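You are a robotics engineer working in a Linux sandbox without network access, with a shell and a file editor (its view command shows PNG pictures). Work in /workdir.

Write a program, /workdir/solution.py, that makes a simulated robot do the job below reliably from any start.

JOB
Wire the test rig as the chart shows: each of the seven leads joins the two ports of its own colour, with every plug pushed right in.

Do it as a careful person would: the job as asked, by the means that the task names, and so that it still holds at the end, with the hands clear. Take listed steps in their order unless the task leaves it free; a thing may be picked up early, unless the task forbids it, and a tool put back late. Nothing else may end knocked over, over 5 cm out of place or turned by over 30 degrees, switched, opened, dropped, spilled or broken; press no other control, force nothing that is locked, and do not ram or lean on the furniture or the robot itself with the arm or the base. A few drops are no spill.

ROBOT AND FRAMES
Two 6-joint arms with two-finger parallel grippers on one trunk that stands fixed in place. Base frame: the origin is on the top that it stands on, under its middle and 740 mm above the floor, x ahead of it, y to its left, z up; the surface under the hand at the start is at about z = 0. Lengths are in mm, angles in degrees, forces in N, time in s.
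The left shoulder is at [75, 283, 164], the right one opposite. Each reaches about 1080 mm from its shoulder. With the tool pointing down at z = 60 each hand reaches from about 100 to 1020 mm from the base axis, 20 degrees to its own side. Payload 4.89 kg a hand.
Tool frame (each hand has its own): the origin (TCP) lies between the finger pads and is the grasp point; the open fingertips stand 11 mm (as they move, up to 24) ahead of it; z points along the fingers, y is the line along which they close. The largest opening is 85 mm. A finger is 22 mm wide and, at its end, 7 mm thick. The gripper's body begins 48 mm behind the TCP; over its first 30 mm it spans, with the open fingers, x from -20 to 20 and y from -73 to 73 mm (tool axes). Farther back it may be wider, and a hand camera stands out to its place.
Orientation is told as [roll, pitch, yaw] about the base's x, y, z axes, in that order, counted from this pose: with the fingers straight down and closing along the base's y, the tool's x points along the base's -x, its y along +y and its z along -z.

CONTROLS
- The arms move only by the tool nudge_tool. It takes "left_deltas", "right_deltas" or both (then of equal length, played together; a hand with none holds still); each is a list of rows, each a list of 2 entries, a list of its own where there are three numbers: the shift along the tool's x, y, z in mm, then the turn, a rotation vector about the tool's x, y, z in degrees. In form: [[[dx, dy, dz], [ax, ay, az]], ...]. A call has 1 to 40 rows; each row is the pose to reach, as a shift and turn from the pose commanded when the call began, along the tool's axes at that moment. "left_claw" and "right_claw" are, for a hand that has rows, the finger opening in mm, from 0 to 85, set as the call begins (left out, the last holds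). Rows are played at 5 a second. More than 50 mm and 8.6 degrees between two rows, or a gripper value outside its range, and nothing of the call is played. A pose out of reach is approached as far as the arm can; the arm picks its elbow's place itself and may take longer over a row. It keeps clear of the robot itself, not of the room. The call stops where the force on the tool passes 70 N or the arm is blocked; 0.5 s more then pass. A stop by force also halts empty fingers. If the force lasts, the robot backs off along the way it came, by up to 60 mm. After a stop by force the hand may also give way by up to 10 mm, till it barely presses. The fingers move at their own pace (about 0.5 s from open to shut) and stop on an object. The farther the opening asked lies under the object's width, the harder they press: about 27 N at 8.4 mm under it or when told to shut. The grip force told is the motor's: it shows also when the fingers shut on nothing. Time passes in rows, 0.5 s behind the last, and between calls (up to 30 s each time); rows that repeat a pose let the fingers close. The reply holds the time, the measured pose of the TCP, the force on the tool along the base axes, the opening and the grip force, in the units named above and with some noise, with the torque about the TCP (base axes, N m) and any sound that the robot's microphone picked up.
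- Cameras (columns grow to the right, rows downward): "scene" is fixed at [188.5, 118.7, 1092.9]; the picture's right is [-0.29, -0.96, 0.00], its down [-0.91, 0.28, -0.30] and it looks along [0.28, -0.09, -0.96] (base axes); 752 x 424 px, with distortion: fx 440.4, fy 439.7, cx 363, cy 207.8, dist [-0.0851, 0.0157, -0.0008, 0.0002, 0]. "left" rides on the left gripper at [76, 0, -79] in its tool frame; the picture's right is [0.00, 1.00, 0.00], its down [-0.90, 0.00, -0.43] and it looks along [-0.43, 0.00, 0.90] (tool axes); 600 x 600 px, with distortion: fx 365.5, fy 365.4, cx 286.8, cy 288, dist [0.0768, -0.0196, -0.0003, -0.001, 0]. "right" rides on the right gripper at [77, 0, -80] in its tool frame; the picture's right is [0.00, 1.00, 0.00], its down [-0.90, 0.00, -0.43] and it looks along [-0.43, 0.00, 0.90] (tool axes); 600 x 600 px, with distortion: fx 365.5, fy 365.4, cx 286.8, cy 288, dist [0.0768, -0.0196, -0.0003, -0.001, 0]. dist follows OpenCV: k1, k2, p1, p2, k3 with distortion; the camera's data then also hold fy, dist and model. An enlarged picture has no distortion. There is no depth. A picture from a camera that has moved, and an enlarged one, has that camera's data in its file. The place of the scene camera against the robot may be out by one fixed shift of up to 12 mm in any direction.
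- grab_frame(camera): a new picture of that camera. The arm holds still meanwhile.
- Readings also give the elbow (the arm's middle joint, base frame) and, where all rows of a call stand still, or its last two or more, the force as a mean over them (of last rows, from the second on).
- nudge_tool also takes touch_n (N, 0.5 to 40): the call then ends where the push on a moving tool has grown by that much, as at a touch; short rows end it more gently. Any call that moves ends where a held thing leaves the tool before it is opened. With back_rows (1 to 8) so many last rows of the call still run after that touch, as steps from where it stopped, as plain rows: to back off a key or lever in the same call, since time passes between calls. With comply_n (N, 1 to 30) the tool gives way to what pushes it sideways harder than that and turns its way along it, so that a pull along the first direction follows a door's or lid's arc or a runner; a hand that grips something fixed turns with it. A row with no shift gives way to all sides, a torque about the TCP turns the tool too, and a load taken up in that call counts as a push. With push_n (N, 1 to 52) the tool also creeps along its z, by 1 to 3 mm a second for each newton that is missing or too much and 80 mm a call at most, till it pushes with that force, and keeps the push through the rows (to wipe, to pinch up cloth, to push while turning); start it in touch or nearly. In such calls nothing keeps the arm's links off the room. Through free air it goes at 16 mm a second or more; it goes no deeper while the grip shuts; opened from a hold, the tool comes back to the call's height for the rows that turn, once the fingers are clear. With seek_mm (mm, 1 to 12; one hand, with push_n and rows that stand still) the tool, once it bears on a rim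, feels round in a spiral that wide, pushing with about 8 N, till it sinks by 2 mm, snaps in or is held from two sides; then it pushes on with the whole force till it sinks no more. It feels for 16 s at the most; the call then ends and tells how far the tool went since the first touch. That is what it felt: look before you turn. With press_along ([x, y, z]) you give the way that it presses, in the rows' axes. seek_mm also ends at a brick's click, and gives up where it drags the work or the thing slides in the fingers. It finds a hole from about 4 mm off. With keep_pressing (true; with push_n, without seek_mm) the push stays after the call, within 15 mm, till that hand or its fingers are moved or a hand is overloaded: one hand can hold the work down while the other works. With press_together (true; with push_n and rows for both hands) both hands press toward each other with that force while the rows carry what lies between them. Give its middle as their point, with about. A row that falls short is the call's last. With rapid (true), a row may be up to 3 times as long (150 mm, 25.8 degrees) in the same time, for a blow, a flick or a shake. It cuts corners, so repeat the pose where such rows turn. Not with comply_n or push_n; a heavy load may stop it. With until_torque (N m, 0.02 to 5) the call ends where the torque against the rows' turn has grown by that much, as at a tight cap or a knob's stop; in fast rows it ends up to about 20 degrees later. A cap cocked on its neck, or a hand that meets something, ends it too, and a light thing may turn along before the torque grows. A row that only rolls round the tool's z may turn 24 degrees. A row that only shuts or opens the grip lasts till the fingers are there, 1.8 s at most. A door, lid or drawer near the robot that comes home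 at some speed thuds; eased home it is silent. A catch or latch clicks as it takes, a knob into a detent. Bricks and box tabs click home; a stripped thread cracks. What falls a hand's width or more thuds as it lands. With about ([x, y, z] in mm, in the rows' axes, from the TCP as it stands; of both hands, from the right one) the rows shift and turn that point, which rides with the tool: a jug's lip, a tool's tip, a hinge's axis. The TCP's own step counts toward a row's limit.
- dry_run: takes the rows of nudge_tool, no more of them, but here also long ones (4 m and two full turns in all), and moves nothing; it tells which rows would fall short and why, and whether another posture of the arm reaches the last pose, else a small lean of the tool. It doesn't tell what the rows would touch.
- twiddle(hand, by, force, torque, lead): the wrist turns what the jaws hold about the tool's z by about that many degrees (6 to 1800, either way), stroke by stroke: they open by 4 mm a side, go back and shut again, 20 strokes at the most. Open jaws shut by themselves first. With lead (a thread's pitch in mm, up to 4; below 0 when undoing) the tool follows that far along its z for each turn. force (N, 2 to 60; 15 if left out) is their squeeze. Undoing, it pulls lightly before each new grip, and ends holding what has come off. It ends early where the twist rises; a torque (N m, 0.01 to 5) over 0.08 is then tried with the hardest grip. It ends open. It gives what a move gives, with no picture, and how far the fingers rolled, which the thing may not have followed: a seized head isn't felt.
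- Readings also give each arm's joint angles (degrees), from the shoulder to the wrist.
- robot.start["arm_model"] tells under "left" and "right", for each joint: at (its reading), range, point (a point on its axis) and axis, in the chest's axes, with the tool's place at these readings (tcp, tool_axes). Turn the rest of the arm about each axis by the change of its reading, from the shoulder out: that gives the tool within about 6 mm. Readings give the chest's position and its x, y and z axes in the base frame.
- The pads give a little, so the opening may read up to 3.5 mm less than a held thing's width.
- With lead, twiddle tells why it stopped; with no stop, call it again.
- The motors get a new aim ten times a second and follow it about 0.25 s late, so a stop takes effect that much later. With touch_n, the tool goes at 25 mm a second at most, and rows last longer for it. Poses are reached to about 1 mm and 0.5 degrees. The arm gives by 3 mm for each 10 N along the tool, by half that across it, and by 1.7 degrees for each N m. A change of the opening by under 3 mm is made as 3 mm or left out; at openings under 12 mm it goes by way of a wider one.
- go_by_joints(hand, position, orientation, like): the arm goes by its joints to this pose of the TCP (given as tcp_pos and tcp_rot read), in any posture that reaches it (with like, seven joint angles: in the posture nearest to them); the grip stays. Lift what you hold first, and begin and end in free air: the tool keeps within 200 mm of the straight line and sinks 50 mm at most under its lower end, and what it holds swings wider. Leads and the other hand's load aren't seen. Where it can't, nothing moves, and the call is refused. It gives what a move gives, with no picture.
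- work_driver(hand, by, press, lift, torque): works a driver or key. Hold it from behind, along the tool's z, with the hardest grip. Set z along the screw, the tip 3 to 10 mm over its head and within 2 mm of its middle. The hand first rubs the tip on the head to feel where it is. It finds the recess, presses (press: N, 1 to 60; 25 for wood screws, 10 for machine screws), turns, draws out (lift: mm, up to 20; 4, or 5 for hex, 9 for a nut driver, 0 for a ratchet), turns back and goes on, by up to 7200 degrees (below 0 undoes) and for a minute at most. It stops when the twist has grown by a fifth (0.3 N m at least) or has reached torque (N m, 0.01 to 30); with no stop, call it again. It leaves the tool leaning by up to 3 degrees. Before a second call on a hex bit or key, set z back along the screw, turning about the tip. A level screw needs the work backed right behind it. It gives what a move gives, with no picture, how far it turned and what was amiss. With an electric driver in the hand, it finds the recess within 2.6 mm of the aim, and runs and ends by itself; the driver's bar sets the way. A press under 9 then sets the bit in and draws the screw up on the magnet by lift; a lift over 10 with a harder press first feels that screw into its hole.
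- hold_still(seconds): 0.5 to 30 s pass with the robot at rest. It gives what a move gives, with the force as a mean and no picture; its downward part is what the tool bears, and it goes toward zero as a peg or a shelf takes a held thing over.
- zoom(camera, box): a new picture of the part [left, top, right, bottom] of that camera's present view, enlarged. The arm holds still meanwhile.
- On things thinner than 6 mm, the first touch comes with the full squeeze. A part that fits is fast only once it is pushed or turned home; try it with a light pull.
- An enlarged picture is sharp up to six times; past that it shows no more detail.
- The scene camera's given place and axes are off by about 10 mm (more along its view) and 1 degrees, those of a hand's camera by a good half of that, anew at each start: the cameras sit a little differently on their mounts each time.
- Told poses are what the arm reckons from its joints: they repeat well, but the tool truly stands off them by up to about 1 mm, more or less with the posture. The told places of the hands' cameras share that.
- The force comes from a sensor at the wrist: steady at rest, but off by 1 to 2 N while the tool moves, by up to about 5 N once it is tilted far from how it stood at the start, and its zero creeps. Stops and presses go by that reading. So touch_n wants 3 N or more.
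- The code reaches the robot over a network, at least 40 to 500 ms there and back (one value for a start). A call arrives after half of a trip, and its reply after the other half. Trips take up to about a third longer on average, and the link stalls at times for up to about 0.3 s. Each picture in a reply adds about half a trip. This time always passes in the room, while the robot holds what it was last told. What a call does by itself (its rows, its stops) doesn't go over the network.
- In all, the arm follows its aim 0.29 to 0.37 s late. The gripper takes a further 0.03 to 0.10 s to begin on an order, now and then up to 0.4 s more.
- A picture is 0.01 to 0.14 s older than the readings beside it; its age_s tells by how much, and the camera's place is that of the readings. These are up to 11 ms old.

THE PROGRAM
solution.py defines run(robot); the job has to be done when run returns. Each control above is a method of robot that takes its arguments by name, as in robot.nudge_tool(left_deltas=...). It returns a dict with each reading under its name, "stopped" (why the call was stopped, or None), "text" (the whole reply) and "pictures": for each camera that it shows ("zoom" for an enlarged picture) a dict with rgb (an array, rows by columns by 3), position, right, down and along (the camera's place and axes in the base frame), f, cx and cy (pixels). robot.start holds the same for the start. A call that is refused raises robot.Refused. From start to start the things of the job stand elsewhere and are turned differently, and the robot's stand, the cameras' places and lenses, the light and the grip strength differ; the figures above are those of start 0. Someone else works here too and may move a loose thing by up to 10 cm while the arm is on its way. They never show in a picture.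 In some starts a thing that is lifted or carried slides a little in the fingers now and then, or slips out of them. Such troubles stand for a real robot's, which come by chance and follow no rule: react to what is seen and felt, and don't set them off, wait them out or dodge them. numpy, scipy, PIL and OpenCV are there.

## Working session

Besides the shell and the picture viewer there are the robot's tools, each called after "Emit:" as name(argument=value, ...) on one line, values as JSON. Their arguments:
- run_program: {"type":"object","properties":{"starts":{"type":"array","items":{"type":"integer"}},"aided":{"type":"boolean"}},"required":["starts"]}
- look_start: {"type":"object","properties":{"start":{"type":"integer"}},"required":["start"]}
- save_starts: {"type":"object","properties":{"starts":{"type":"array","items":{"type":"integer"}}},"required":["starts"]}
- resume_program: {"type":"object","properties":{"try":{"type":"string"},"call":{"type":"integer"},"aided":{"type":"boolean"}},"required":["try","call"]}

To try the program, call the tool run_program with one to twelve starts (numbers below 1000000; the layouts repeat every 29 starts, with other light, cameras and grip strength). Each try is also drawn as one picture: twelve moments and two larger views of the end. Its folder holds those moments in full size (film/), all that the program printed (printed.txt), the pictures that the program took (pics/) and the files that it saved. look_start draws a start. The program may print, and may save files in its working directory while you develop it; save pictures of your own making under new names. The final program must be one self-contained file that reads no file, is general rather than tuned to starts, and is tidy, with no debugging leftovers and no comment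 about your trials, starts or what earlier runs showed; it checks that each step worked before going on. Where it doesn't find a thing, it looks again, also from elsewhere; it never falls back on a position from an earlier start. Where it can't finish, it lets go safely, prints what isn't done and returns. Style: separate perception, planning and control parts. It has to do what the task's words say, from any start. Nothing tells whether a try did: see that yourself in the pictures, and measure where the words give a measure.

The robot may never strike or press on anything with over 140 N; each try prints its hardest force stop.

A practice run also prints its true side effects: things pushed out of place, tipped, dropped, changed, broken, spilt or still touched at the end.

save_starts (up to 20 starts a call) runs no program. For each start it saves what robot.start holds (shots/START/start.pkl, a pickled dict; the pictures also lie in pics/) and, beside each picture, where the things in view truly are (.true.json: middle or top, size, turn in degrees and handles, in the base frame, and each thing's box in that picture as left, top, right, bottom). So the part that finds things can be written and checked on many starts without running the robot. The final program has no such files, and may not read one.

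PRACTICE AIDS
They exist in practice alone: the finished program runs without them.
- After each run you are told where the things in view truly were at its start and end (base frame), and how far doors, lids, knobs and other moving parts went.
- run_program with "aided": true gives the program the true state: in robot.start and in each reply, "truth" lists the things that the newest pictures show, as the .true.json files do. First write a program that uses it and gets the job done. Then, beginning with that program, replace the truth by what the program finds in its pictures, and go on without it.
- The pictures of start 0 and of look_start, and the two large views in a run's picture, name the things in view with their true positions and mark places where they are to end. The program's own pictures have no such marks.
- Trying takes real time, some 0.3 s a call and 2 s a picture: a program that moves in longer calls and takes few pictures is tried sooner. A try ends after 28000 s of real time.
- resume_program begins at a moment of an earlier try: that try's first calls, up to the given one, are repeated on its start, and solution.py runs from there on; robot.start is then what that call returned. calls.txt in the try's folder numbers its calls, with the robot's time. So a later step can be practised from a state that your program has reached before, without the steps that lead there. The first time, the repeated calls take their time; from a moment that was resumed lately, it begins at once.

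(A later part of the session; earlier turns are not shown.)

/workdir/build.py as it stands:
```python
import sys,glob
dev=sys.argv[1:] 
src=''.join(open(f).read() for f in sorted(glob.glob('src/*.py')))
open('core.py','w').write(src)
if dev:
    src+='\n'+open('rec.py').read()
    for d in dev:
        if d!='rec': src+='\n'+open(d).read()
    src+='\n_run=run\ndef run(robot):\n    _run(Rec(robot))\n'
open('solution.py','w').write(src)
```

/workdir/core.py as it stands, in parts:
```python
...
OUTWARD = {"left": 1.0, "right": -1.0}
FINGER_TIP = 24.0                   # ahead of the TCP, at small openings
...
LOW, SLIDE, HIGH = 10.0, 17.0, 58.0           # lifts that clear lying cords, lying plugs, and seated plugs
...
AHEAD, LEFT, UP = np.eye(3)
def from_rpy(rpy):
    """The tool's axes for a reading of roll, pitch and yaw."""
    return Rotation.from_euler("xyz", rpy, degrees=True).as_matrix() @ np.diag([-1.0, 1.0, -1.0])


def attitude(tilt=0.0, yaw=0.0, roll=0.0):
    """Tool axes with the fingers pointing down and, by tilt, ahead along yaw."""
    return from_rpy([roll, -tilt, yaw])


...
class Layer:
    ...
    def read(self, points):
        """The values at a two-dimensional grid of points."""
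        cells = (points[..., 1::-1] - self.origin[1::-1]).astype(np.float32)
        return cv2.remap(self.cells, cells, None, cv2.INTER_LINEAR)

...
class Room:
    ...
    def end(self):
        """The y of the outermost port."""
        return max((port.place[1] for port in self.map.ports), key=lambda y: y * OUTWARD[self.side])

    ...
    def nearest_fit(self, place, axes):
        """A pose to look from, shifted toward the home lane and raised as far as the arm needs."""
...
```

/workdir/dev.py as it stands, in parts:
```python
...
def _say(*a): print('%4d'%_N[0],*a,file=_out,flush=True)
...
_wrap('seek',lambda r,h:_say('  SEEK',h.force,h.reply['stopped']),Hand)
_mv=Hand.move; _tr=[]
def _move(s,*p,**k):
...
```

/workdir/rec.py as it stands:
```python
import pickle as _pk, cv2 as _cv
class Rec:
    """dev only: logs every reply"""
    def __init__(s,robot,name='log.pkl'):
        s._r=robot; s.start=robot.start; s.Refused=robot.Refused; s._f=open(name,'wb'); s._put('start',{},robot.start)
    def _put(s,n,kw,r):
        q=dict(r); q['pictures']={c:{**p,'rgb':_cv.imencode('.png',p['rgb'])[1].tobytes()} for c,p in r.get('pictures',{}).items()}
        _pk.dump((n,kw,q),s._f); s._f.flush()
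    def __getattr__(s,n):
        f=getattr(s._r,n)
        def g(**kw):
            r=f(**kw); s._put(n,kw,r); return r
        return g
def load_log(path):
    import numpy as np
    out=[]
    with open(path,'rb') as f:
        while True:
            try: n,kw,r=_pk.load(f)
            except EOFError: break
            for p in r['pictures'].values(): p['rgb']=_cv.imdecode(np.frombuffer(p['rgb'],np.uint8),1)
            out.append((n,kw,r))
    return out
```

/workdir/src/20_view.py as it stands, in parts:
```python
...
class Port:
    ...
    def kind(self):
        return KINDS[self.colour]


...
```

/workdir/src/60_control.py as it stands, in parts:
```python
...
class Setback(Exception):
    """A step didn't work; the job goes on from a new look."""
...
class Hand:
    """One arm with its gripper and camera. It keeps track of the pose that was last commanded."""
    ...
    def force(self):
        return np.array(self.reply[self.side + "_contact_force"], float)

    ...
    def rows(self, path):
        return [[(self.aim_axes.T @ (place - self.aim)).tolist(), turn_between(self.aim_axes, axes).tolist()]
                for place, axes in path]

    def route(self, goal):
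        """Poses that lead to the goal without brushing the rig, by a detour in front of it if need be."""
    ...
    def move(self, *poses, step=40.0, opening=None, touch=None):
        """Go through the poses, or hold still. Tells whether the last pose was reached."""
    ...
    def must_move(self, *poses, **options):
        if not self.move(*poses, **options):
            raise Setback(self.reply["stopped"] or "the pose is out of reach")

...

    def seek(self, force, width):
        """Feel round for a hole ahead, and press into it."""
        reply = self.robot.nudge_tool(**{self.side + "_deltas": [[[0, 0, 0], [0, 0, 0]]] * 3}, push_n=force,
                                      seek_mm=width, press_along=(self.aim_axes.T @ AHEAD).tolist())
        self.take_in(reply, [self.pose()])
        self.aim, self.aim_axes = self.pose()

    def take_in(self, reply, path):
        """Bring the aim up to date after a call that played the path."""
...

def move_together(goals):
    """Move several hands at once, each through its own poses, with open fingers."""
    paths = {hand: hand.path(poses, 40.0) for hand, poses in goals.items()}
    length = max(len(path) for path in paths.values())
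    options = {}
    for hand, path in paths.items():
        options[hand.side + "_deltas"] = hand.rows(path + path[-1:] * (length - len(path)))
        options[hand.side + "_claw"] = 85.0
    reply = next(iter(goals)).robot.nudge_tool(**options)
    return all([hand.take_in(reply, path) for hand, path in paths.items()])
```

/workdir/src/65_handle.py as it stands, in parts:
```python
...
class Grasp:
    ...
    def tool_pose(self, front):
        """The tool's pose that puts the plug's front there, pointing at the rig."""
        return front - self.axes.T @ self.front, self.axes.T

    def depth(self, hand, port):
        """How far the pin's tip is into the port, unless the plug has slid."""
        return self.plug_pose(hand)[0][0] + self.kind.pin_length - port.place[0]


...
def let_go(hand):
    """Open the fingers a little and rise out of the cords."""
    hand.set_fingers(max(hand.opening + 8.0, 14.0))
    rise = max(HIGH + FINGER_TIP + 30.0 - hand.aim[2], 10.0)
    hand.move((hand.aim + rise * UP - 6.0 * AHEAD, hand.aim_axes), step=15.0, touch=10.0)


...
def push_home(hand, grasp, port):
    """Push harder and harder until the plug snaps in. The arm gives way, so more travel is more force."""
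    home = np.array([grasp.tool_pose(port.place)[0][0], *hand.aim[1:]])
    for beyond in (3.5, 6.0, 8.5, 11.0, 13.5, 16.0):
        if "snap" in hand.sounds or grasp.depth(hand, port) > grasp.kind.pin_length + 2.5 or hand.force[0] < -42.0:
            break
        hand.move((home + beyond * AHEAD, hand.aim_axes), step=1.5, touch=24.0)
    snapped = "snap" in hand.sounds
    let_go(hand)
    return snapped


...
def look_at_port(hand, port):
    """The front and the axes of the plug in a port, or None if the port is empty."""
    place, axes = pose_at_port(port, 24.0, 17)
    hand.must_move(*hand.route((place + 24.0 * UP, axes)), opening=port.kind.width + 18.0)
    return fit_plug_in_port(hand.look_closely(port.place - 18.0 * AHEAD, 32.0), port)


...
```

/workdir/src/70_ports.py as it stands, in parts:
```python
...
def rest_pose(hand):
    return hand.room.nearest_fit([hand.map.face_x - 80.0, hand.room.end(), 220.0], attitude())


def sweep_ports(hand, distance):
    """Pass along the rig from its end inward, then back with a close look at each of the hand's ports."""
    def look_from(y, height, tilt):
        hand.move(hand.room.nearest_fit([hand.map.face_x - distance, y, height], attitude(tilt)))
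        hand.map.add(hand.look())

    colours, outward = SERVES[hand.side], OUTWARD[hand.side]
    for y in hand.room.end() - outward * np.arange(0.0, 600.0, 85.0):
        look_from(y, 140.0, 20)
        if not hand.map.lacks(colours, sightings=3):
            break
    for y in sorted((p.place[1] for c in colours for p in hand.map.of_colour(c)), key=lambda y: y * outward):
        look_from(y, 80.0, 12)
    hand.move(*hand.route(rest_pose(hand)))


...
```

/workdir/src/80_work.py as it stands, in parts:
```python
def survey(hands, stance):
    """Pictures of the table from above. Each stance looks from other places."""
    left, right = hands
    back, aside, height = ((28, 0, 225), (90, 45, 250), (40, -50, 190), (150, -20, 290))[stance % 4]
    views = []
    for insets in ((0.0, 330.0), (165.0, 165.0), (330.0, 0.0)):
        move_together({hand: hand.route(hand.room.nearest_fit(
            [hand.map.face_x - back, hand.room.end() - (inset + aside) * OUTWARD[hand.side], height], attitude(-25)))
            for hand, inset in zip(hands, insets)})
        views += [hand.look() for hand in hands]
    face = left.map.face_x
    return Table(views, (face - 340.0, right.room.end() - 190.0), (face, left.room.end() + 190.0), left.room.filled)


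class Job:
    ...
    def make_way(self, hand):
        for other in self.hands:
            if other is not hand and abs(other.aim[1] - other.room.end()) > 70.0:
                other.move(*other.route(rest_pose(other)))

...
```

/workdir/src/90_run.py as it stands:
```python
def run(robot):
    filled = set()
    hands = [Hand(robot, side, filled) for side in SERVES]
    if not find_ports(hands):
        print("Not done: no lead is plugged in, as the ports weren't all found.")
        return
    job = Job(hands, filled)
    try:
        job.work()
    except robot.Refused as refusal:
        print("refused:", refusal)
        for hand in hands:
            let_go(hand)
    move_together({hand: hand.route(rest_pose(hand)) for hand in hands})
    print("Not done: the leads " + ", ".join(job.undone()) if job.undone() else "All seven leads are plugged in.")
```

```bash
cd /workdir && python3 - <<'E'
import glob,re
for d in sorted(glob.glob('runs/02[678]*')+glob.glob('runs/030*')):
    L=open(d+'/notes.txt').read().splitlines()
    for i,l in enumerate(L):
        if 'SHIFT' in l:
            sb=int(re.search(r'sb (\d+)',l)[1])
            if sb>33:
                m=re.search(r'STEP t\d+ (\w+) (\[.*?\]).*tilt (-?\d+) open (\d+) cost (\S+)',l)
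                print(d[5:],l[:4],m[1],m[2],'tilt',m[3],'open',m[4],'cost',m[5],'sb',sb,'|',L[i+1][:60])
E
```

```text
026_start3  517 blue [ 500.7 -128. ] tilt 0 open 17 cost 49.6 sb 66 |  526   grip z 1.8 w 3.1 tilt 0 35.5
026_start34  444 black [414.3  14.4] tilt 0 open 17 cost 48.8 sb 66 |  452  ! grip the fingers shut on nothing
026_start46  469 white [400.4  48.4] tilt 0 open 17 cost 41.5 sb 58 |  477  ! grip the fingers shut on nothing
026_start46  488 white [400.   51.2] tilt 0 open 14 cost 43.1 sb 66 |  496   grip z 0.5 w 2.8 tilt 0 31.6
026_start46  539 purple [377.  448.1] tilt 0 open 17 cost 45.1 sb 74 |  547   grip z 0.8 w 3.2 tilt 0 32.0
026_start46  560 purple [377.4 387.6] tilt 0 open 17 cost 43.2 sb 66 |  568   grip z 0.9 w 3.2 tilt 0 31.8
026_start46  630 blue [ 265.4 -201.6] tilt 0 open 17 cost 42.4 sb 82 |  639   grip z 1.3 w 3.2 tilt 0 31.4
027_start14  524 black [445.5 173.5] tilt 0 open 17 cost 47.4 sb 113 |  532   grip z 1.2 w 3.1 tilt 0 31.6
027_start14  572 black [434.8 161.1] tilt 0 open 17 cost 39.7 sb 58 |  580  ! grip the fingers shut on nothing
027_start14  591 black [435.3 165.1] tilt 10 open 17 cost 42.3 sb 58 |  599  ! grip the fingers shut on nothing
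027_start14  610 black [439.6 164.3] tilt 10 open 17 cost 50.8 sb 58 |  618   grip z 1.3 w 3.1 tilt 10 31.7
027_start19  462 white [450.7 126.7] tilt 0 open 17 cost 40.4 sb 58 |  470   grip z 0.5 w 3.2 tilt 0 28.6
027_start56  501 red [ 432.1 -220.5] tilt 0 open 17 cost 49.2 sb 154 |  510   grip z 1.2 w 2.8 tilt 0 29.3
027_start56  565 blue [ 379.4 -171.2] tilt 0 open 17 cost 44.5 sb 108 |  574   grip z 1.3 w 3.2 tilt 0 29.6
027_start56  727 red [ 326.7 -286.5] tilt 0 open 17 cost 48.0 sb 74 |  736   grip z 1.2 w 2.4 tilt 0 30.2
027_start6  456 green [ 444.3 -324.8] tilt 0 open 17 cost 39.6 sb 58 |  465   grip z 1.5 w 3.2 tilt 0 28.8
027_start6  507 purple [450.9 330.1] tilt 0 open 17 cost 43.0 sb 66 |  515  ! grip the fingers shut on nothing
027_start6  526 purple [449.8 325.5] tilt 10 open 17 cost 44.5 sb 50 |  534  ! grip the fingers shut on nothing
027_start6  545 purple [449.1 331.9] tilt 0 open 17 cost 41.6 sb 66 |  553   grip z 1.3 w 3.2 tilt 0 29.1
027_start9  480 yellow [413.  209.9] tilt 20 open 17 cost 50.9 sb 66 |  488   grip z 1.6 w 2.8 tilt 20 25.5
027_start9  559 blue [295.7  29. ] tilt 0 open 17 cost 49.2 sb 82 |  568   grip z 1.1 w 3.2 tilt 0 26.1
028_start20  472 blue [ 499.4 -148.1] tilt 0 open 17 cost 42.4 sb 58 |  481   grip z 0.7 w 2.3 tilt 0 39.3
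028_start52  434 black [500.2 259.1] tilt 0 open 17 cost 39.9 sb 66 |  442   grip z 0.3 w 3.1 tilt 0 35.0
028_start53  417 green [ 496.4 -381.9] tilt 0 open 17 cost 39.4 sb 58 |  426   grip z 0.3 w 3.1 tilt 0 34.4
028_start53  498 white [411.1  29.4] tilt 0 open 17 cost 41.7 sb 58 |  506   grip z 0.8 w 3.6 tilt 0 33.7
030_start29  536 purple [492.6 360.4] tilt 0 open 17 cost 41.6 sb 74 |  544   grip z -0.3 w 3.6 tilt 0 27.1
030_start35  344 green [ 445.  -324.7] tilt 0 open 17 cost 39.4 sb 58 |  353   grip z 0.3 w 3.1 tilt 0 31.8
030_start35  509 purple [451.9 333.8] tilt 0 open 17 cost 47.1 sb 90 |  517  ! grip the fingers shut on nothing
030_start35  528 purple [453.2 345.7] tilt 0 open 17 cost 50.6 sb 90 |  536  ! grip the fingers shut on nothing
030_start35  547 purple [456.  340.8] tilt 10 open 17 cost 52.4 sb 66 |  555  ! grip the fingers shut on nothing
030_start35  566 purple [455.8 340.6] tilt 0 open 17 cost 43.2 sb 74 |  574  ! grip the fingers shut on nothing
030_start35  585 purple [455.8 340.6] tilt 10 open 17 cost 44.8 sb 66 |  593  ! grip the fingers shut on nothing
030_start35  604 purple [455.5 341.1] tilt 0 open 17 cost 46.4 sb 82 |  612  ! grip the fingers shut on nothing
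030_start35  623 purple [456.2 340.3] tilt 0 open 17 cost 50.1 sb 144 |  631   grip z 0.5 w 3.1 tilt 0 31.4
030_start35  644 purple [449.8 336.2] tilt 0 open 17 cost 48.1 sb 129 |  652   grip z 0.3 w 3.1 tilt 0 32.1
030_start35  665 purple [449.4 335. ] tilt 0 open 17 cost 49.1 sb 121 |  673   grip z 0.3 w 3.1 tilt 0 31.6
030_start35  686 purple [444.9 336.9] tilt 20 open 17 cost 44.7 sb 50 |  694   grip z 0.5 w 2.9 tilt 20 31.4
030_start38  452 yellow [431.6 210.5] tilt 0 open 17 cost 43.5 sb 82 |  460   grip z 0.5 w 3.0 tilt 0 30.0
030_start38  473 yellow [438.5 180.5] tilt 0 open 17 cost 40.7 sb 50 |  481   grip z 0.9 w 2.7 tilt 0 30.2
030_start38  575 blue [345.4  24.4] tilt 0 open 17 cost 50.1 sb 106 |  584   grip z 0.2 w 2.7 tilt 0 29.7
030_start43  500 black [423.4 199.4] tilt 0 open 14 cost 56.6 sb 66 |  508  ! grip the fingers shut on nothing
030_start43  519 black [432.  205.3] tilt 0 open 17 cost 44.3 sb 105 |  527   grip z 0.3 w 3.1 tilt 0 40.3
030_start43  622 black [447.8 262.4] tilt 0 open 17 cost 38.5 sb 58 |  630   grip z 0.3 w 2.8 tilt 0 41.1
030_start63  455 black [412.7  13.6] tilt 10 open 17 cost 48.5 sb 50 |  463  ! grip the fingers shut on nothing
030_start63  474 black [440.3  38.4] tilt 0 open 17 cost 46.5 sb 66 |  482  ! grip the fingers shut on nothing
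030_start63  493 black [452.   70.1] tilt 10 open 17 cost 46.3 sb 50 |  501  ! grip the fingers shut on nothing
030_start63  512 black [450.3  60.9] tilt 10 open 17 cost 49.0 sb 66 |  520   grip z 0.2 w 3.2 tilt 10 29.6
030_start63  561 blue [ 404.4 -223.1] tilt 0 open 17 cost 47.7 sb 95 |  570   grip z -0.1 w 3.2 tilt 0 29.7
030_start63  583 blue [ 357.7 -264.4] tilt 0 open 17 cost 44.7 sb 82 |  592   grip z -0.2 w 3.5 tilt 0 30.0
030_start75  457 white [402.3  40.6] tilt 10 open 17 cost 43.7 sb 58 |  465   grip z 0.6 w 3.3 tilt 10 33.7
030_start75  506 purple [379.8 448. ] tilt 0 open 17 cost 44.0 sb 74 |  514   grip z -0.1 w 3.3 tilt 0 34.1
030_start75  527 purple [383.2 395.1] tilt 0 open 17 cost 42.8 sb 66 |  535   grip z 0.2 w 3.3 tilt 0 33.8
030_start75  548 purple [365.9 342.2] tilt 0 open 17 cost 42.1 sb 58 |  556   grip z 0.1 w 3.3 tilt 0 34.1
030_start75  602 blue [ 267.  -198.8] tilt 0 open 17 cost 41.6 sb 82 |  611   grip z 0.3 w 3.3 tilt 0 34.2
030_start75  699 blue [ 282.5 -236.9] tilt 0 open 17 cost 41.1 sb 58 |  708   grip z 0.1 w 2.4 tilt 0 33.7
030_start85  499 blue [ 400.8 -229.4] tilt 0 open 17 cost 49.0 sb 123 |  508   grip z 0.3 w 3.3 tilt 0 43.3
```

```bash
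cd /workdir && cat > t17.py <<'E'
import sys,pickle
from rec import load_log
from core import *
np.set_printoptions(precision=1,suppress=True,linewidth=200)
for a in sys.argv[1:]:
    d,c=a.split(':'); L=load_log('runs/'+d+'/log.pkl')
    for i in map(int,c.split(',')):
        out=[]
        for j in (i-2,i-1,i):
            n,kw,r=L[j]; s='left' if 'left_deltas' in kw else 'right'
            p=np.array(r[s+'_tcp_pos']); A=from_rpy(r[s+'_tcp_rot'])
            tip=min((p+A@[x,0,24.])[2] for x in(-10,10))
            out.append('tip %.1f F%s w%.1f %s'%(tip,np.array(r[s+'_contact_force']),r[s+'_gripper_width'],(r['stopped'] or '')[11:17]))
        print(d,i,p[:2],' | '.join(out))
E
python3 t17.py 030_start35:353,517,536,555,574,593,612,631,652 030_start63:463,482,501,520 027_start6:515,534,553 027_start14:580,599,618 030_start43:508,527 026_start46:477,496
```

```text
030_start35 353 [ 388.9 -311.5] tip 0.3 F[-1.5 -0.5  1.7] w16.8 row 8  | tip 0.2 F[-1.7 -0.7  1.6] w16.8  | tip 0.2 F[-0.8  0.1  1. ] w3.1 
030_start35 517 [369.8 298.8] tip 0.2 F[-0.1  0.5  0.6] w16.8 row 8  | tip 0.2 F[-0.2  0.3  0.9] w16.8  | tip 0.2 F[ 0.  -0.4  0.4] w0.0 
030_start35 536 [376.5 299. ] tip 0.1 F[0.  1.  0.5] w16.8 row 9  | tip 0.1 F[-0.1  0.8  0.3] w16.8  | tip 0.1 F[-0.7  0.  -0.6] w0.0 
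030_start35 555 [395.  306.8] tip 3.8 F[-1.   1.2  1.4] w16.8 row 8  | tip 3.8 F[-1.4  1.4  1.1] w16.8  | tip 3.8 F[-0.2  0.  -0.2] w0.0 
030_start35 574 [393.1 300.9] tip 4.1 F[-1.3  1.2  1. ] w16.8 row 7  | tip 4.1 F[-1.2  1.1  0.6] w16.8  | tip 4.1 F[-0.3  0.7 -0.4] w0.0 
030_start35 593 [397.9 301.6] tip 3.8 F[-2.   1.5  1.5] w16.8 row 9  | tip 3.8 F[-2.   1.2  1.5] w16.8  | tip 3.6 F[-1.1  0.9 -0.1] w0.0 
030_start35 612 [388.9 294. ] tip 2.5 F[-1.   0.9  0.9] w16.8 row 8  | tip 2.6 F[-1.1  0.8  0.5] w16.8  | tip 2.6 F[-1.1  0.6 -0.2] w1.6 
030_start35 631 [327.1 276.3] tip 0.4 F[-0.9  0.4  0.1] w16.8 row 8  | tip 0.5 F[-0.8  0.4 -0.2] w16.8  | tip 0.5 F[-0.8  0.7 -0.3] w3.1 
030_start35 652 [338.1 272.8] tip 0.1 F[-0.9  0.8  0.4] w16.8 row 9  | tip 0.1 F[-0.9  1.1  0.5] w16.8  | tip 0.3 F[-0.7  0.5 -0.4] w3.1 
030_start63 463 [379.6  55.6] tip 0.3 F[-1.  -0.6  0.5] w16.8 row 8  | tip 0.4 F[-1.2 -0.4  0. ] w16.8  | tip 0.5 F[-1.5 -0.1  0.3] w0.0 
030_start63 482 [385.9  74.8] tip -0.0 F[-0.4 -0.5  0.4] w16.8 row 9  | tip 0.1 F[-0.4 -0.5  0.1] w16.8  | tip 0.1 F[-0.3 -0.7  0.2] w0.0 
030_start63 501 [398.8  80.9] tip 3.9 F[-1.3 -0.3  1.3] w16.8 row 8  | tip 3.9 F[-1.1 -0.3  0.9] w16.8  | tip 3.9 F[-1.1 -0.1 -0.5] w0.0 
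030_start63 520 [386.1  88.5] tip 0.2 F[-1.3 -0.5  0.4] w16.8 row 8  | tip 0.3 F[-1.5 -0.5  0.3] w16.8  | tip 0.2 F[-1.4  0.  -0.4] w3.2 
027_start6 515 [389.5 305.7] tip 0.4 F[0.1 0.3 0.4] w16.7 row 9  | tip 1.4 F[-0.5 -0.4 -0.4] w16.7  | tip 1.4 F[ 0.2 -0.6 -0.1] w0.0 
027_start6 534 [400.3 302.6] tip 4.0 F[-1.6  0.3  1.6] w16.7 row 9  | tip 4.0 F[-1.5  0.4  1.4] w16.7  | tip 4.0 F[ 0.  -0.1 -0.1] w0.0 
027_start6 553 [394.2 296.1] tip 0.1 F[-0.4  0.1  0.5] w16.7 row 8  | tip 0.2 F[-0.4  0.1  0.2] w16.7  | tip 1.3 F[ 0.2 -0.6 -0.4] w3.2 
027_start14 580 [382.3 184.7] tip 0.5 F[ 0.  -0.2  1.4] w16.9 row 8  | tip 1.2 F[-0.2  0.2  0.6] w16.9  | tip 1.2 F[ 0.  -0.1  0.5] w0.0 
027_start14 599 [383.6 199.5] tip 3.9 F[-0.6 -0.3  2.6] w16.9 row 8  | tip 4.2 F[-0.1 -0.5  0.4] w16.9  | tip 4.2 F[ 0.1  0.1 -0.2] w0.0 
027_start14 618 [389.5 200. ] tip 0.3 F[-0.8 -0.9  0.5] w16.9 row 9  | tip 1.6 F[-1.2 -0.5  0.3] w16.9  | tip 1.3 F[-0.6 -0.2  0. ] w3.1 
030_start43 508 [358.7 206.3] tip 4.6 F[ 1.5 -0.7  2.5] w14.0 row 7  | tip 5.1 F[ 3.  -0.8  1.8] w14.0  | tip 4.4 F[-0.1 -0.9  1. ] w0.0 
030_start43 527 [328.9 186.2] tip 0.2 F[0.4 0.4 0.8] w16.8 row 8  | tip 0.2 F[0.7 0.1 0.6] w16.8  | tip 0.3 F[0.6 0.3 0.9] w3.1 
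026_start46 477 [346.6  27.6] tip 3.5 F[-0.7  0.4  1.9] w16.8 row 8  | tip 3.8 F[-0.9  0.   1.2] w16.8  | tip 3.8 F[-0.9 -0.2  0.3] w0.0 
026_start46 496 [340.9  22.5] tip -0.1 F[-0.4  0.1  1.3] w14.0 row 9  | tip 0.3 F[-0.4  0.1  0.7] w14.0  | tip 0.5 F[-0.8 -0.1  0.5] w2.8 
```

```bash
cd /workdir && python3 - <<'E'
def sub(path,old,new):
    s=open(path).read(); assert s.count(old)==1,(path,old,s.count(old)); open(path,'w').write(s.replace(old,new))

sub('src/60_control.py','''    def seek(self, force, width):''','''    def give_slack(self):
        """Yield to what holds the hand back; a cord that has caught on a finger drops off once it is slack."""
        pull = np.linalg.norm(self.force)
        if pull > 3.0:
            self.move((self.aim + 22.0 * self.force / pull, self.aim_axes), step=8.0, touch=pull + 6.0)

    def seek(self, force, width):''')
sub('src/60_control.py','''def move_together(goals):
    """Move several hands at once, each through its own poses, with open fingers."""
    paths = {hand: hand.path(poses, 40.0) for hand, poses in goals.items()}
    length = max(len(path) for path in paths.values())
    options = {}
    for hand, path in paths.items():
        options[hand.side + "_deltas"] = hand.rows(path + path[-1:] * (length - len(path)))
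        options[hand.side + "_claw"] = 85.0
    reply = next(iter(goals)).robot.nudge_tool(**options)
    return all([hand.take_in(reply, path) for hand, path in paths.items()])
''','''def move_together(ways, opening=85.0):
    """Move empty hands at once, each through its own poses, no farther than to a touch."""
    paths = {hand: hand.path(poses, 40.0) for hand, poses in ways.items()}
    length = max(len(path) for path in paths.values())
    options = {"touch_n": 10.0}
    for hand, path in paths.items():
        options[hand.side + "_deltas"] = hand.rows(path + path[-1:] * (length - len(path)))
        options[hand.side + "_claw"] = opening
    reply = next(iter(ways)).robot.nudge_tool(**options)
    return all([hand.take_in(reply, path) for hand, path in paths.items()])


def travel(goals, opening=85.0):
    """Bring empty hands to their goals, shedding cords that hold them back. Tells whether they got there."""
    for _ in range(4):
        if move_together({hand: hand.route(goal) for hand, goal in goals.items()}, opening):
            return True
        for hand in goals:
            hand.give_slack()
    return False
''')
sub('src/65_handle.py','''    rise = max(HIGH + FINGER_TIP + 30.0 - hand.aim[2], 10.0)
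    hand.move((hand.aim + rise * UP - 6.0 * AHEAD, hand.aim_axes), step=15.0, touch=10.0)
''','''    for _ in range(4):
        rise = max(HIGH + FINGER_TIP + 30.0 - hand.aim[2], 10.0)
        if hand.move((hand.aim + rise * UP - 6.0 * AHEAD, hand.aim_axes), step=15.0, touch=8.0):
            break
        hand.give_slack()
''')
sub('src/65_handle.py','''    """Push harder and harder until the plug snaps in. The arm gives way, so more travel is more force."""
    home = np.array([grasp.tool_pose(port.place)[0][0], *hand.aim[1:]])
    for beyond in (3.5, 6.0, 8.5, 11.0, 13.5, 16.0):
        if "snap" in hand.sounds or grasp.depth(hand, port) > grasp.kind.pin_length + 2.5 or hand.force[0] < -42.0:
            break
        hand.move((home + beyond * AHEAD, hand.aim_axes), step=1.5, touch=24.0)
    snapped = "snap" in hand.sounds
''','''    """Push harder and harder until the plug snaps in, and once more. The arm gives, so more travel is more force."""
    home = np.array([grasp.tool_pose(port.place)[0][0], *hand.aim[1:]])
    for beyond in (3.5, 6.0, 8.5, 11.0, 13.5, 16.0):
        if grasp.depth(hand, port) > grasp.kind.pin_length + 2.5 or hand.force[0] < -42.0:
            break
        last = "snap" in hand.sounds
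        hand.move((home + beyond * AHEAD, hand.aim_axes), step=1.5, touch=24.0)
        if last:
            break
    snapped = "snap" in hand.sounds
''')
sub('src/65_handle.py','''    hand.must_move(*hand.route((place + 24.0 * UP, axes)), opening=port.kind.width + 18.0)
''','''    if not travel({hand: (place + 24.0 * UP, axes)}, port.kind.width + 18.0):
        raise Setback("the hand doesn't get to the port")
''')
sub('src/80_work.py','''        move_together({hand: hand.route(hand.room.nearest_fit(
            [hand.map.face_x - back, hand.room.end() - (inset + aside) * OUTWARD[hand.side], height], attitude(-25)))
            for hand, inset in zip(hands, insets)})
''','''        travel({hand: hand.room.nearest_fit(
            [hand.map.face_x - back, hand.room.end() - (inset + aside) * OUTWARD[hand.side], height], attitude(-25))
            for hand, inset in zip(hands, insets)})
''')
sub('src/80_work.py','''                other.move(*other.route(rest_pose(other)))''','''                travel({other: rest_pose(other)})''')
sub('src/90_run.py','''    move_together({hand: hand.route(rest_pose(hand)) for hand in hands})''','''    travel({hand: rest_pose(hand) for hand in hands})''')
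sub('src/70_ports.py','''    hand.move(*hand.route(rest_pose(hand)))''','''    travel({hand: rest_pose(hand)})''')
sub('dev.py','''_mv=Hand.move;''','''_gs=Hand.give_slack
def _give(s): _say(' ! SLACK',s.aim,s.force,(s.reply['stopped'] or '')[:60]); _gs(s)
Hand.give_slack=_give
_mv=Hand.move;''')
E
grep -h "push \[" runs/030*/notes.txt runs/028*/notes.txt | sed -E 's/.*push (\[[^]]*\]).*/\1/' | sort | uniq -c | sort -k1nr | head -70 | tr '\n' ' '; cat src/20_view.py
```

```text
     52 [12]      40 [11]      34 [10]      30 [14]      26 [13]      16 [9]       9 [15]       6 [20, 16]       6 [20, 17]       4 [14, 15]       4 [15, 18]       4 [16]       4 [21, 17]       4 [22, 16]       3 [11, 14]       3 [14, 16]       3 [15, 15]       3 [15, 16]       3 [17]       3 [18]       3 [21, 16]       2 [12, 14]       2 [12, 15]       2 [13, 15]       2 [15, 17]       2 [16, 14]       2 [16, 16]       2 [16, 18]       2 [17, 18]       2 [19, 16]       2 [20, 15]       1 [11, 13]       1 [12, 12]       1 [12, 16]       1 [13, 13]       1 [13, 16]       1 [14, 13]       1 [14, 14]       1 [14, 17]       1 [14, 19]       1 [15, 13]       1 [15, 19]       1 [16, 12]       1 [16, 14, 18]       1 [16, 16, 17]       1 [16, 17]       1 [16, 21]       1 [17, 15]       1 [17, 16]       1 [17, 17]       1 [17, 20, 30, 34, 34]       1 [17, 22, 17]       1 [18, 15]       1 [18, 16]       1 [18, 18]       1 [18, 20]       1 [18, 23, 25, 25, 25]       1 [19, 13]       1 [19, 14, 19]       1 [19, 15, 17]       1 [19, 15]       1 [19, 17]       1 [19, 19, 21]       1 [19, 23, 21, 24]       1 [19, 23, 22]       1 [20, 14]       1 [20, 17, 20]       1 [20, 18]       1 [20, 19, 22]       1 [20, 23, 24, 19] # =============================================================================
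# Perception: cameras and ports
# =============================================================================

class View:
    """A picture with the pose of its camera, corrected for how the camera sits on its mount."""

    def __init__(self, picture, mount, fingers=()):
        self.rgb = picture["rgb"]
        self.fingers = fingers
        self.told_place = np.array(picture["position"], float)
        told = np.array([picture["right"], picture["down"], picture["along"]], float).T
        self.told_axes = Rotation.from_matrix(told).as_matrix()
        self.focal = np.array([picture["f"], picture.get("fy", picture["f"])], float)
        self.centre = np.array([picture["cx"], picture["cy"]], float) - 0.5
        self.dist = picture.get("dist", np.zeros(5))
        self.remount(mount)

    def remount(self, mount):
        self.place = self.told_place + self.told_axes @ mount[:3]
        self.axes = self.told_axes @ turn(mount[3:])

    def project(self, points):
        local = (np.asarray(points, float) - self.place) @ self.axes
        depth = np.maximum(local[..., 2], 1.0)
        x, y = local[..., 0] / depth, local[..., 1] / depth
        k1, k2, p1, p2, k3 = self.dist
        r2 = np.minimum(x * x + y * y, 2.0)
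        gain = 1 + r2 * (k1 + r2 * (k2 + r2 * k3))
        bent = np.stack([x * gain + 2 * p1 * x * y + p2 * (r2 + 2 * x * x),
                         y * gain + 2 * p2 * x * y + p1 * (r2 + 2 * y * y)], -1)
        return bent * self.focal + self.centre

    def sample(self, grid):
        """The colours at a two-dimensional grid of points, and which of them are in the picture."""
        pixels = self.project(grid).astype(np.float32)
        inside = np.all((pixels >= 1) & (pixels <= np.array(self.rgb.shape[1::-1]) - 2), -1)
        colours = cv2.remap(self.rgb, pixels, None, cv2.INTER_LINEAR, borderMode=cv2.BORDER_REPLICATE)
        return colours.astype(np.float32), inside

    def behind(self, solids, grid):
        """Which points of a grid are hidden by the solids, each of which is given by its corners."""
        mask = np.zeros(self.rgb.shape[:2], np.uint8)
        for corners in solids:
            cv2.fillConvexPoly(mask, cv2.convexHull(self.project(corners).astype(np.int32)), 1)
        return cv2.remap(mask, self.project(grid).astype(np.float32), None, cv2.INTER_NEAREST) > 0


def plane_grid(origin, down, across, rows, columns):
    """Points of a plane: rows are offsets along down, columns offsets along across."""
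    return (np.asarray(origin, float) + np.multiply.outer(rows, down)[:, None]
            + np.multiply.outer(columns, across)[None, :])


def steps(half, step):
    count = int(round(half / step))
    return np.arange(-count, count + 1) * step


def peak_offset(before, at, after):
    """Where a parabola through three neighbouring values has its top, in steps from the middle."""
    return float(np.clip(0.5 * (before - after) / min(before - 2 * at + after, -1e-9), -1, 1))


def hue_and_saturation(rgb):
    hsv = cv2.cvtColor(np.asarray(rgb, np.float32).reshape(-1, 1, 3), cv2.COLOR_RGB2HSV)
    return hsv[:, 0, 0].reshape(rgb.shape[:-1]), hsv[:, 0, 1].reshape(rgb.shape[:-1])


def framed_holes(view, face_x):
    """Points of the upright plane at face_x that look like a rectangle with a hole in its middle."""
    step = 0.5
    grid = plane_grid([face_x, view.place[1], PORT_HEIGHT], UP, LEFT, steps(40, step), steps(300, step))
    image, inside = view.sample(grid)
    image = np.sqrt(cv2.GaussianBlur(image, (0, 0), 1.0))
    inside = cv2.erode(inside.astype(np.uint8), np.ones((7, 7))) > 0
    upright = np.linalg.norm(cv2.Sobel(image, -1, 1, 0), axis=2) * inside
    level = np.linalg.norm(cv2.Sobel(image, -1, 0, 1), axis=2) * inside
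    hole = 2 * cv2.blur(np.hypot(upright, level), (17, 17))
    side_edges = cv2.dilate(np.maximum(upright - level, 0), np.ones((1, 5)))
    top_edges = cv2.dilate(np.maximum(level - upright, 0), np.ones((5, 1)))
    best = np.zeros(hole.shape, np.float32)
    for scale in 1.08 ** np.arange(-3, 4):
        a, b = (int(round(scale * size / 2 / step)) for size in PATCH)
        sides = cv2.erode(side_edges, np.ones((int(1.3 * b) | 1, 1)))
        tops = cv2.erode(top_edges, np.ones((1, int(1.3 * a) | 1)))
        score = np.min([np.roll(sides, a, 1), np.roll(sides, -a, 1),
                        np.roll(tops, b, 0), np.roll(tops, -b, 0), hole], 0)
        best = np.maximum(best, cv2.GaussianBlur(score, (0, 0), 1.5))
    return grid[(best == ndimage.maximum_filter(best, 49)) & (best > 1.0)]


def symmetry_centre(view, point):
    """The centre of the point-symmetric pattern near a point of the panel, and how symmetric it is."""
    step = 0.2
    point = np.array(point, float)
    for reach in (15, 4, 4):
        image, inside = view.sample(plane_grid(point, UP, LEFT, steps(14.5, step), steps(17, step)))
        image = cv2.GaussianBlur(image, (0, 0), 1) - cv2.GaussianBlur(image, (0, 0), 8)
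        turned = np.ascontiguousarray(image[::-1, ::-1][reach:-reach, reach:-reach])
        match = cv2.matchTemplate(image, turned, cv2.TM_CCOEFF_NORMED)
        row, column = np.add(np.unravel_index(match[1:-1, 1:-1].argmax(), (2 * reach - 1,) * 2), 1)
        point[1] += (column - reach + peak_offset(*match[row, column - 1:column + 2])) * step / 2
        point[2] += (row - reach + peak_offset(*match[row - 1:row + 2, column])) * step / 2
    return point, match.max() * inside.all()


def patch_colour(view, point):
    """The name of the colour above and below a port's hole."""
    rows = np.array([-8.0, -7.0, -6.0, 6.0, 7.0, 8.0])
    colours, _ = view.sample(plane_grid(point, UP, LEFT, rows, steps(9, 1.0)))
    table = np.median(view.rgb[:len(view.rgb) // 3].reshape(-1, 3), 0) + 1.0
    colour = np.median(colours.reshape(-1, 3), 0) / table
    hue, saturation = hue_and_saturation(colour)
    if saturation > 0.35:
        return min(HUES, key=lambda name: abs(wrap(hue - HUES[name])))
    return "white" if colour.mean() > 0.6 else "black"


def ports_in(view, face_x):
    """The colours and centres of the ports that a picture shows, if the rig's face is at face_x."""
    centres = [symmetry_centre(view, guess) for guess in framed_holes(view, face_x)]
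    return [(patch_colour(view, point), point) for point, symmetry in centres if symmetry > 0.8]


@dataclass(eq=False)
class Port:
    colour: str
    place: np.ndarray
    sightings: list = field(default_factory=list)       # pairs of a view and a pixel

    @property
    def kind(self):
        return KINDS[self.colour]


class PortMap:
    """The ports as one hand's camera sees them, solved together with that camera's mount."""

    def __init__(self):
        self.face_x = None
        self.mount = np.zeros(6)
        self.views = []
        self.ports = []

    def add(self, view):
        self.views.append(view)
        faces = [self.face_x] if self.ports else view.place[0] + 100.0 * 1.12 ** np.arange(13)
        for colour, point in max((ports_in(view, face_x) for face_x in faces), key=len):
            known = [p for p in self.ports if p.colour == colour and abs(p.place[1] - point[1]) < 45]
            if not known:
                known = [Port(colour, point)]
                self.ports += known
            known[0].sightings.append((view, view.project(point)))
        if self.ports:
            self.solve()

    def solve(self):
        seen = {view: [] for view in self.views}
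        for index, port in enumerate(self.ports):
            for view, pixel in port.sightings:
                seen[view].append((index, *pixel))
        seen = {view: np.array(rows) for view, rows in seen.items() if rows}

        def errors(unknowns):
            mount, places = unknowns[:6], unknowns[6:].reshape(-1, 3)
            parts = [mount / [8, 8, 12, 1, 1, 1], (places[:, 0] - places[:, 0].mean()) / 20,
                     [(places[:, 2].mean() - PORT_HEIGHT) / 10]]
            for view, rows in seen.items():
                view.remount(mount)
                parts.append((view.project(places[rows[:, 0].astype(int)]) - rows[:, 1:]).ravel() / 0.4)
            return np.concatenate(parts)

        start = np.concatenate([self.mount] + [port.place for port in self.ports])
        result = least_squares(errors, start, loss="soft_l1", f_scale=2.0, x_scale="jac", max_nfev=60)
        self.mount = result.x[:6]
        for port, place in zip(self.ports, result.x[6:].reshape(-1, 3)):
            port.place = place
        self.face_x = float(np.median([port.place[0] for port in self.ports]))
        self.error = float(np.sqrt(np.mean(result.fun[7 + len(self.ports):] ** 2))) * 0.4

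    def of_colour(self, colour):
        """The two ports of a colour that were seen most often, the left one first."""
        ports = sorted((p for p in self.ports if p.colour == colour), key=lambda p: -len(p.sightings))
        return sorted(ports[:2], key=lambda p: -p.place[1])

    def lacks(self, colours, sightings):
        """The colours that don't have two ports which were seen so often."""
        return [colour for colour in colours
                if sum(len(port.sightings) >= sightings for port in self.of_colour(colour)) < 2]

    def table_z(self):
        return float(np.median([port.place[2] for port in self.ports])) - PORT_HEIGHT
```

```bash
cd /workdir && sed -i 's/step=8.0, touch=pull + 6.0)/step=8.0, touch=min(pull + 6.0, 40.0))/' src/60_control.py && python3 build.py rec dev.py && python3 -m py_compile solution.py && python3 -m pyflakes core.py 2>&1 | head; awk 'length>120' core.py
```

```text
python3.13: No module named pyflakes
```

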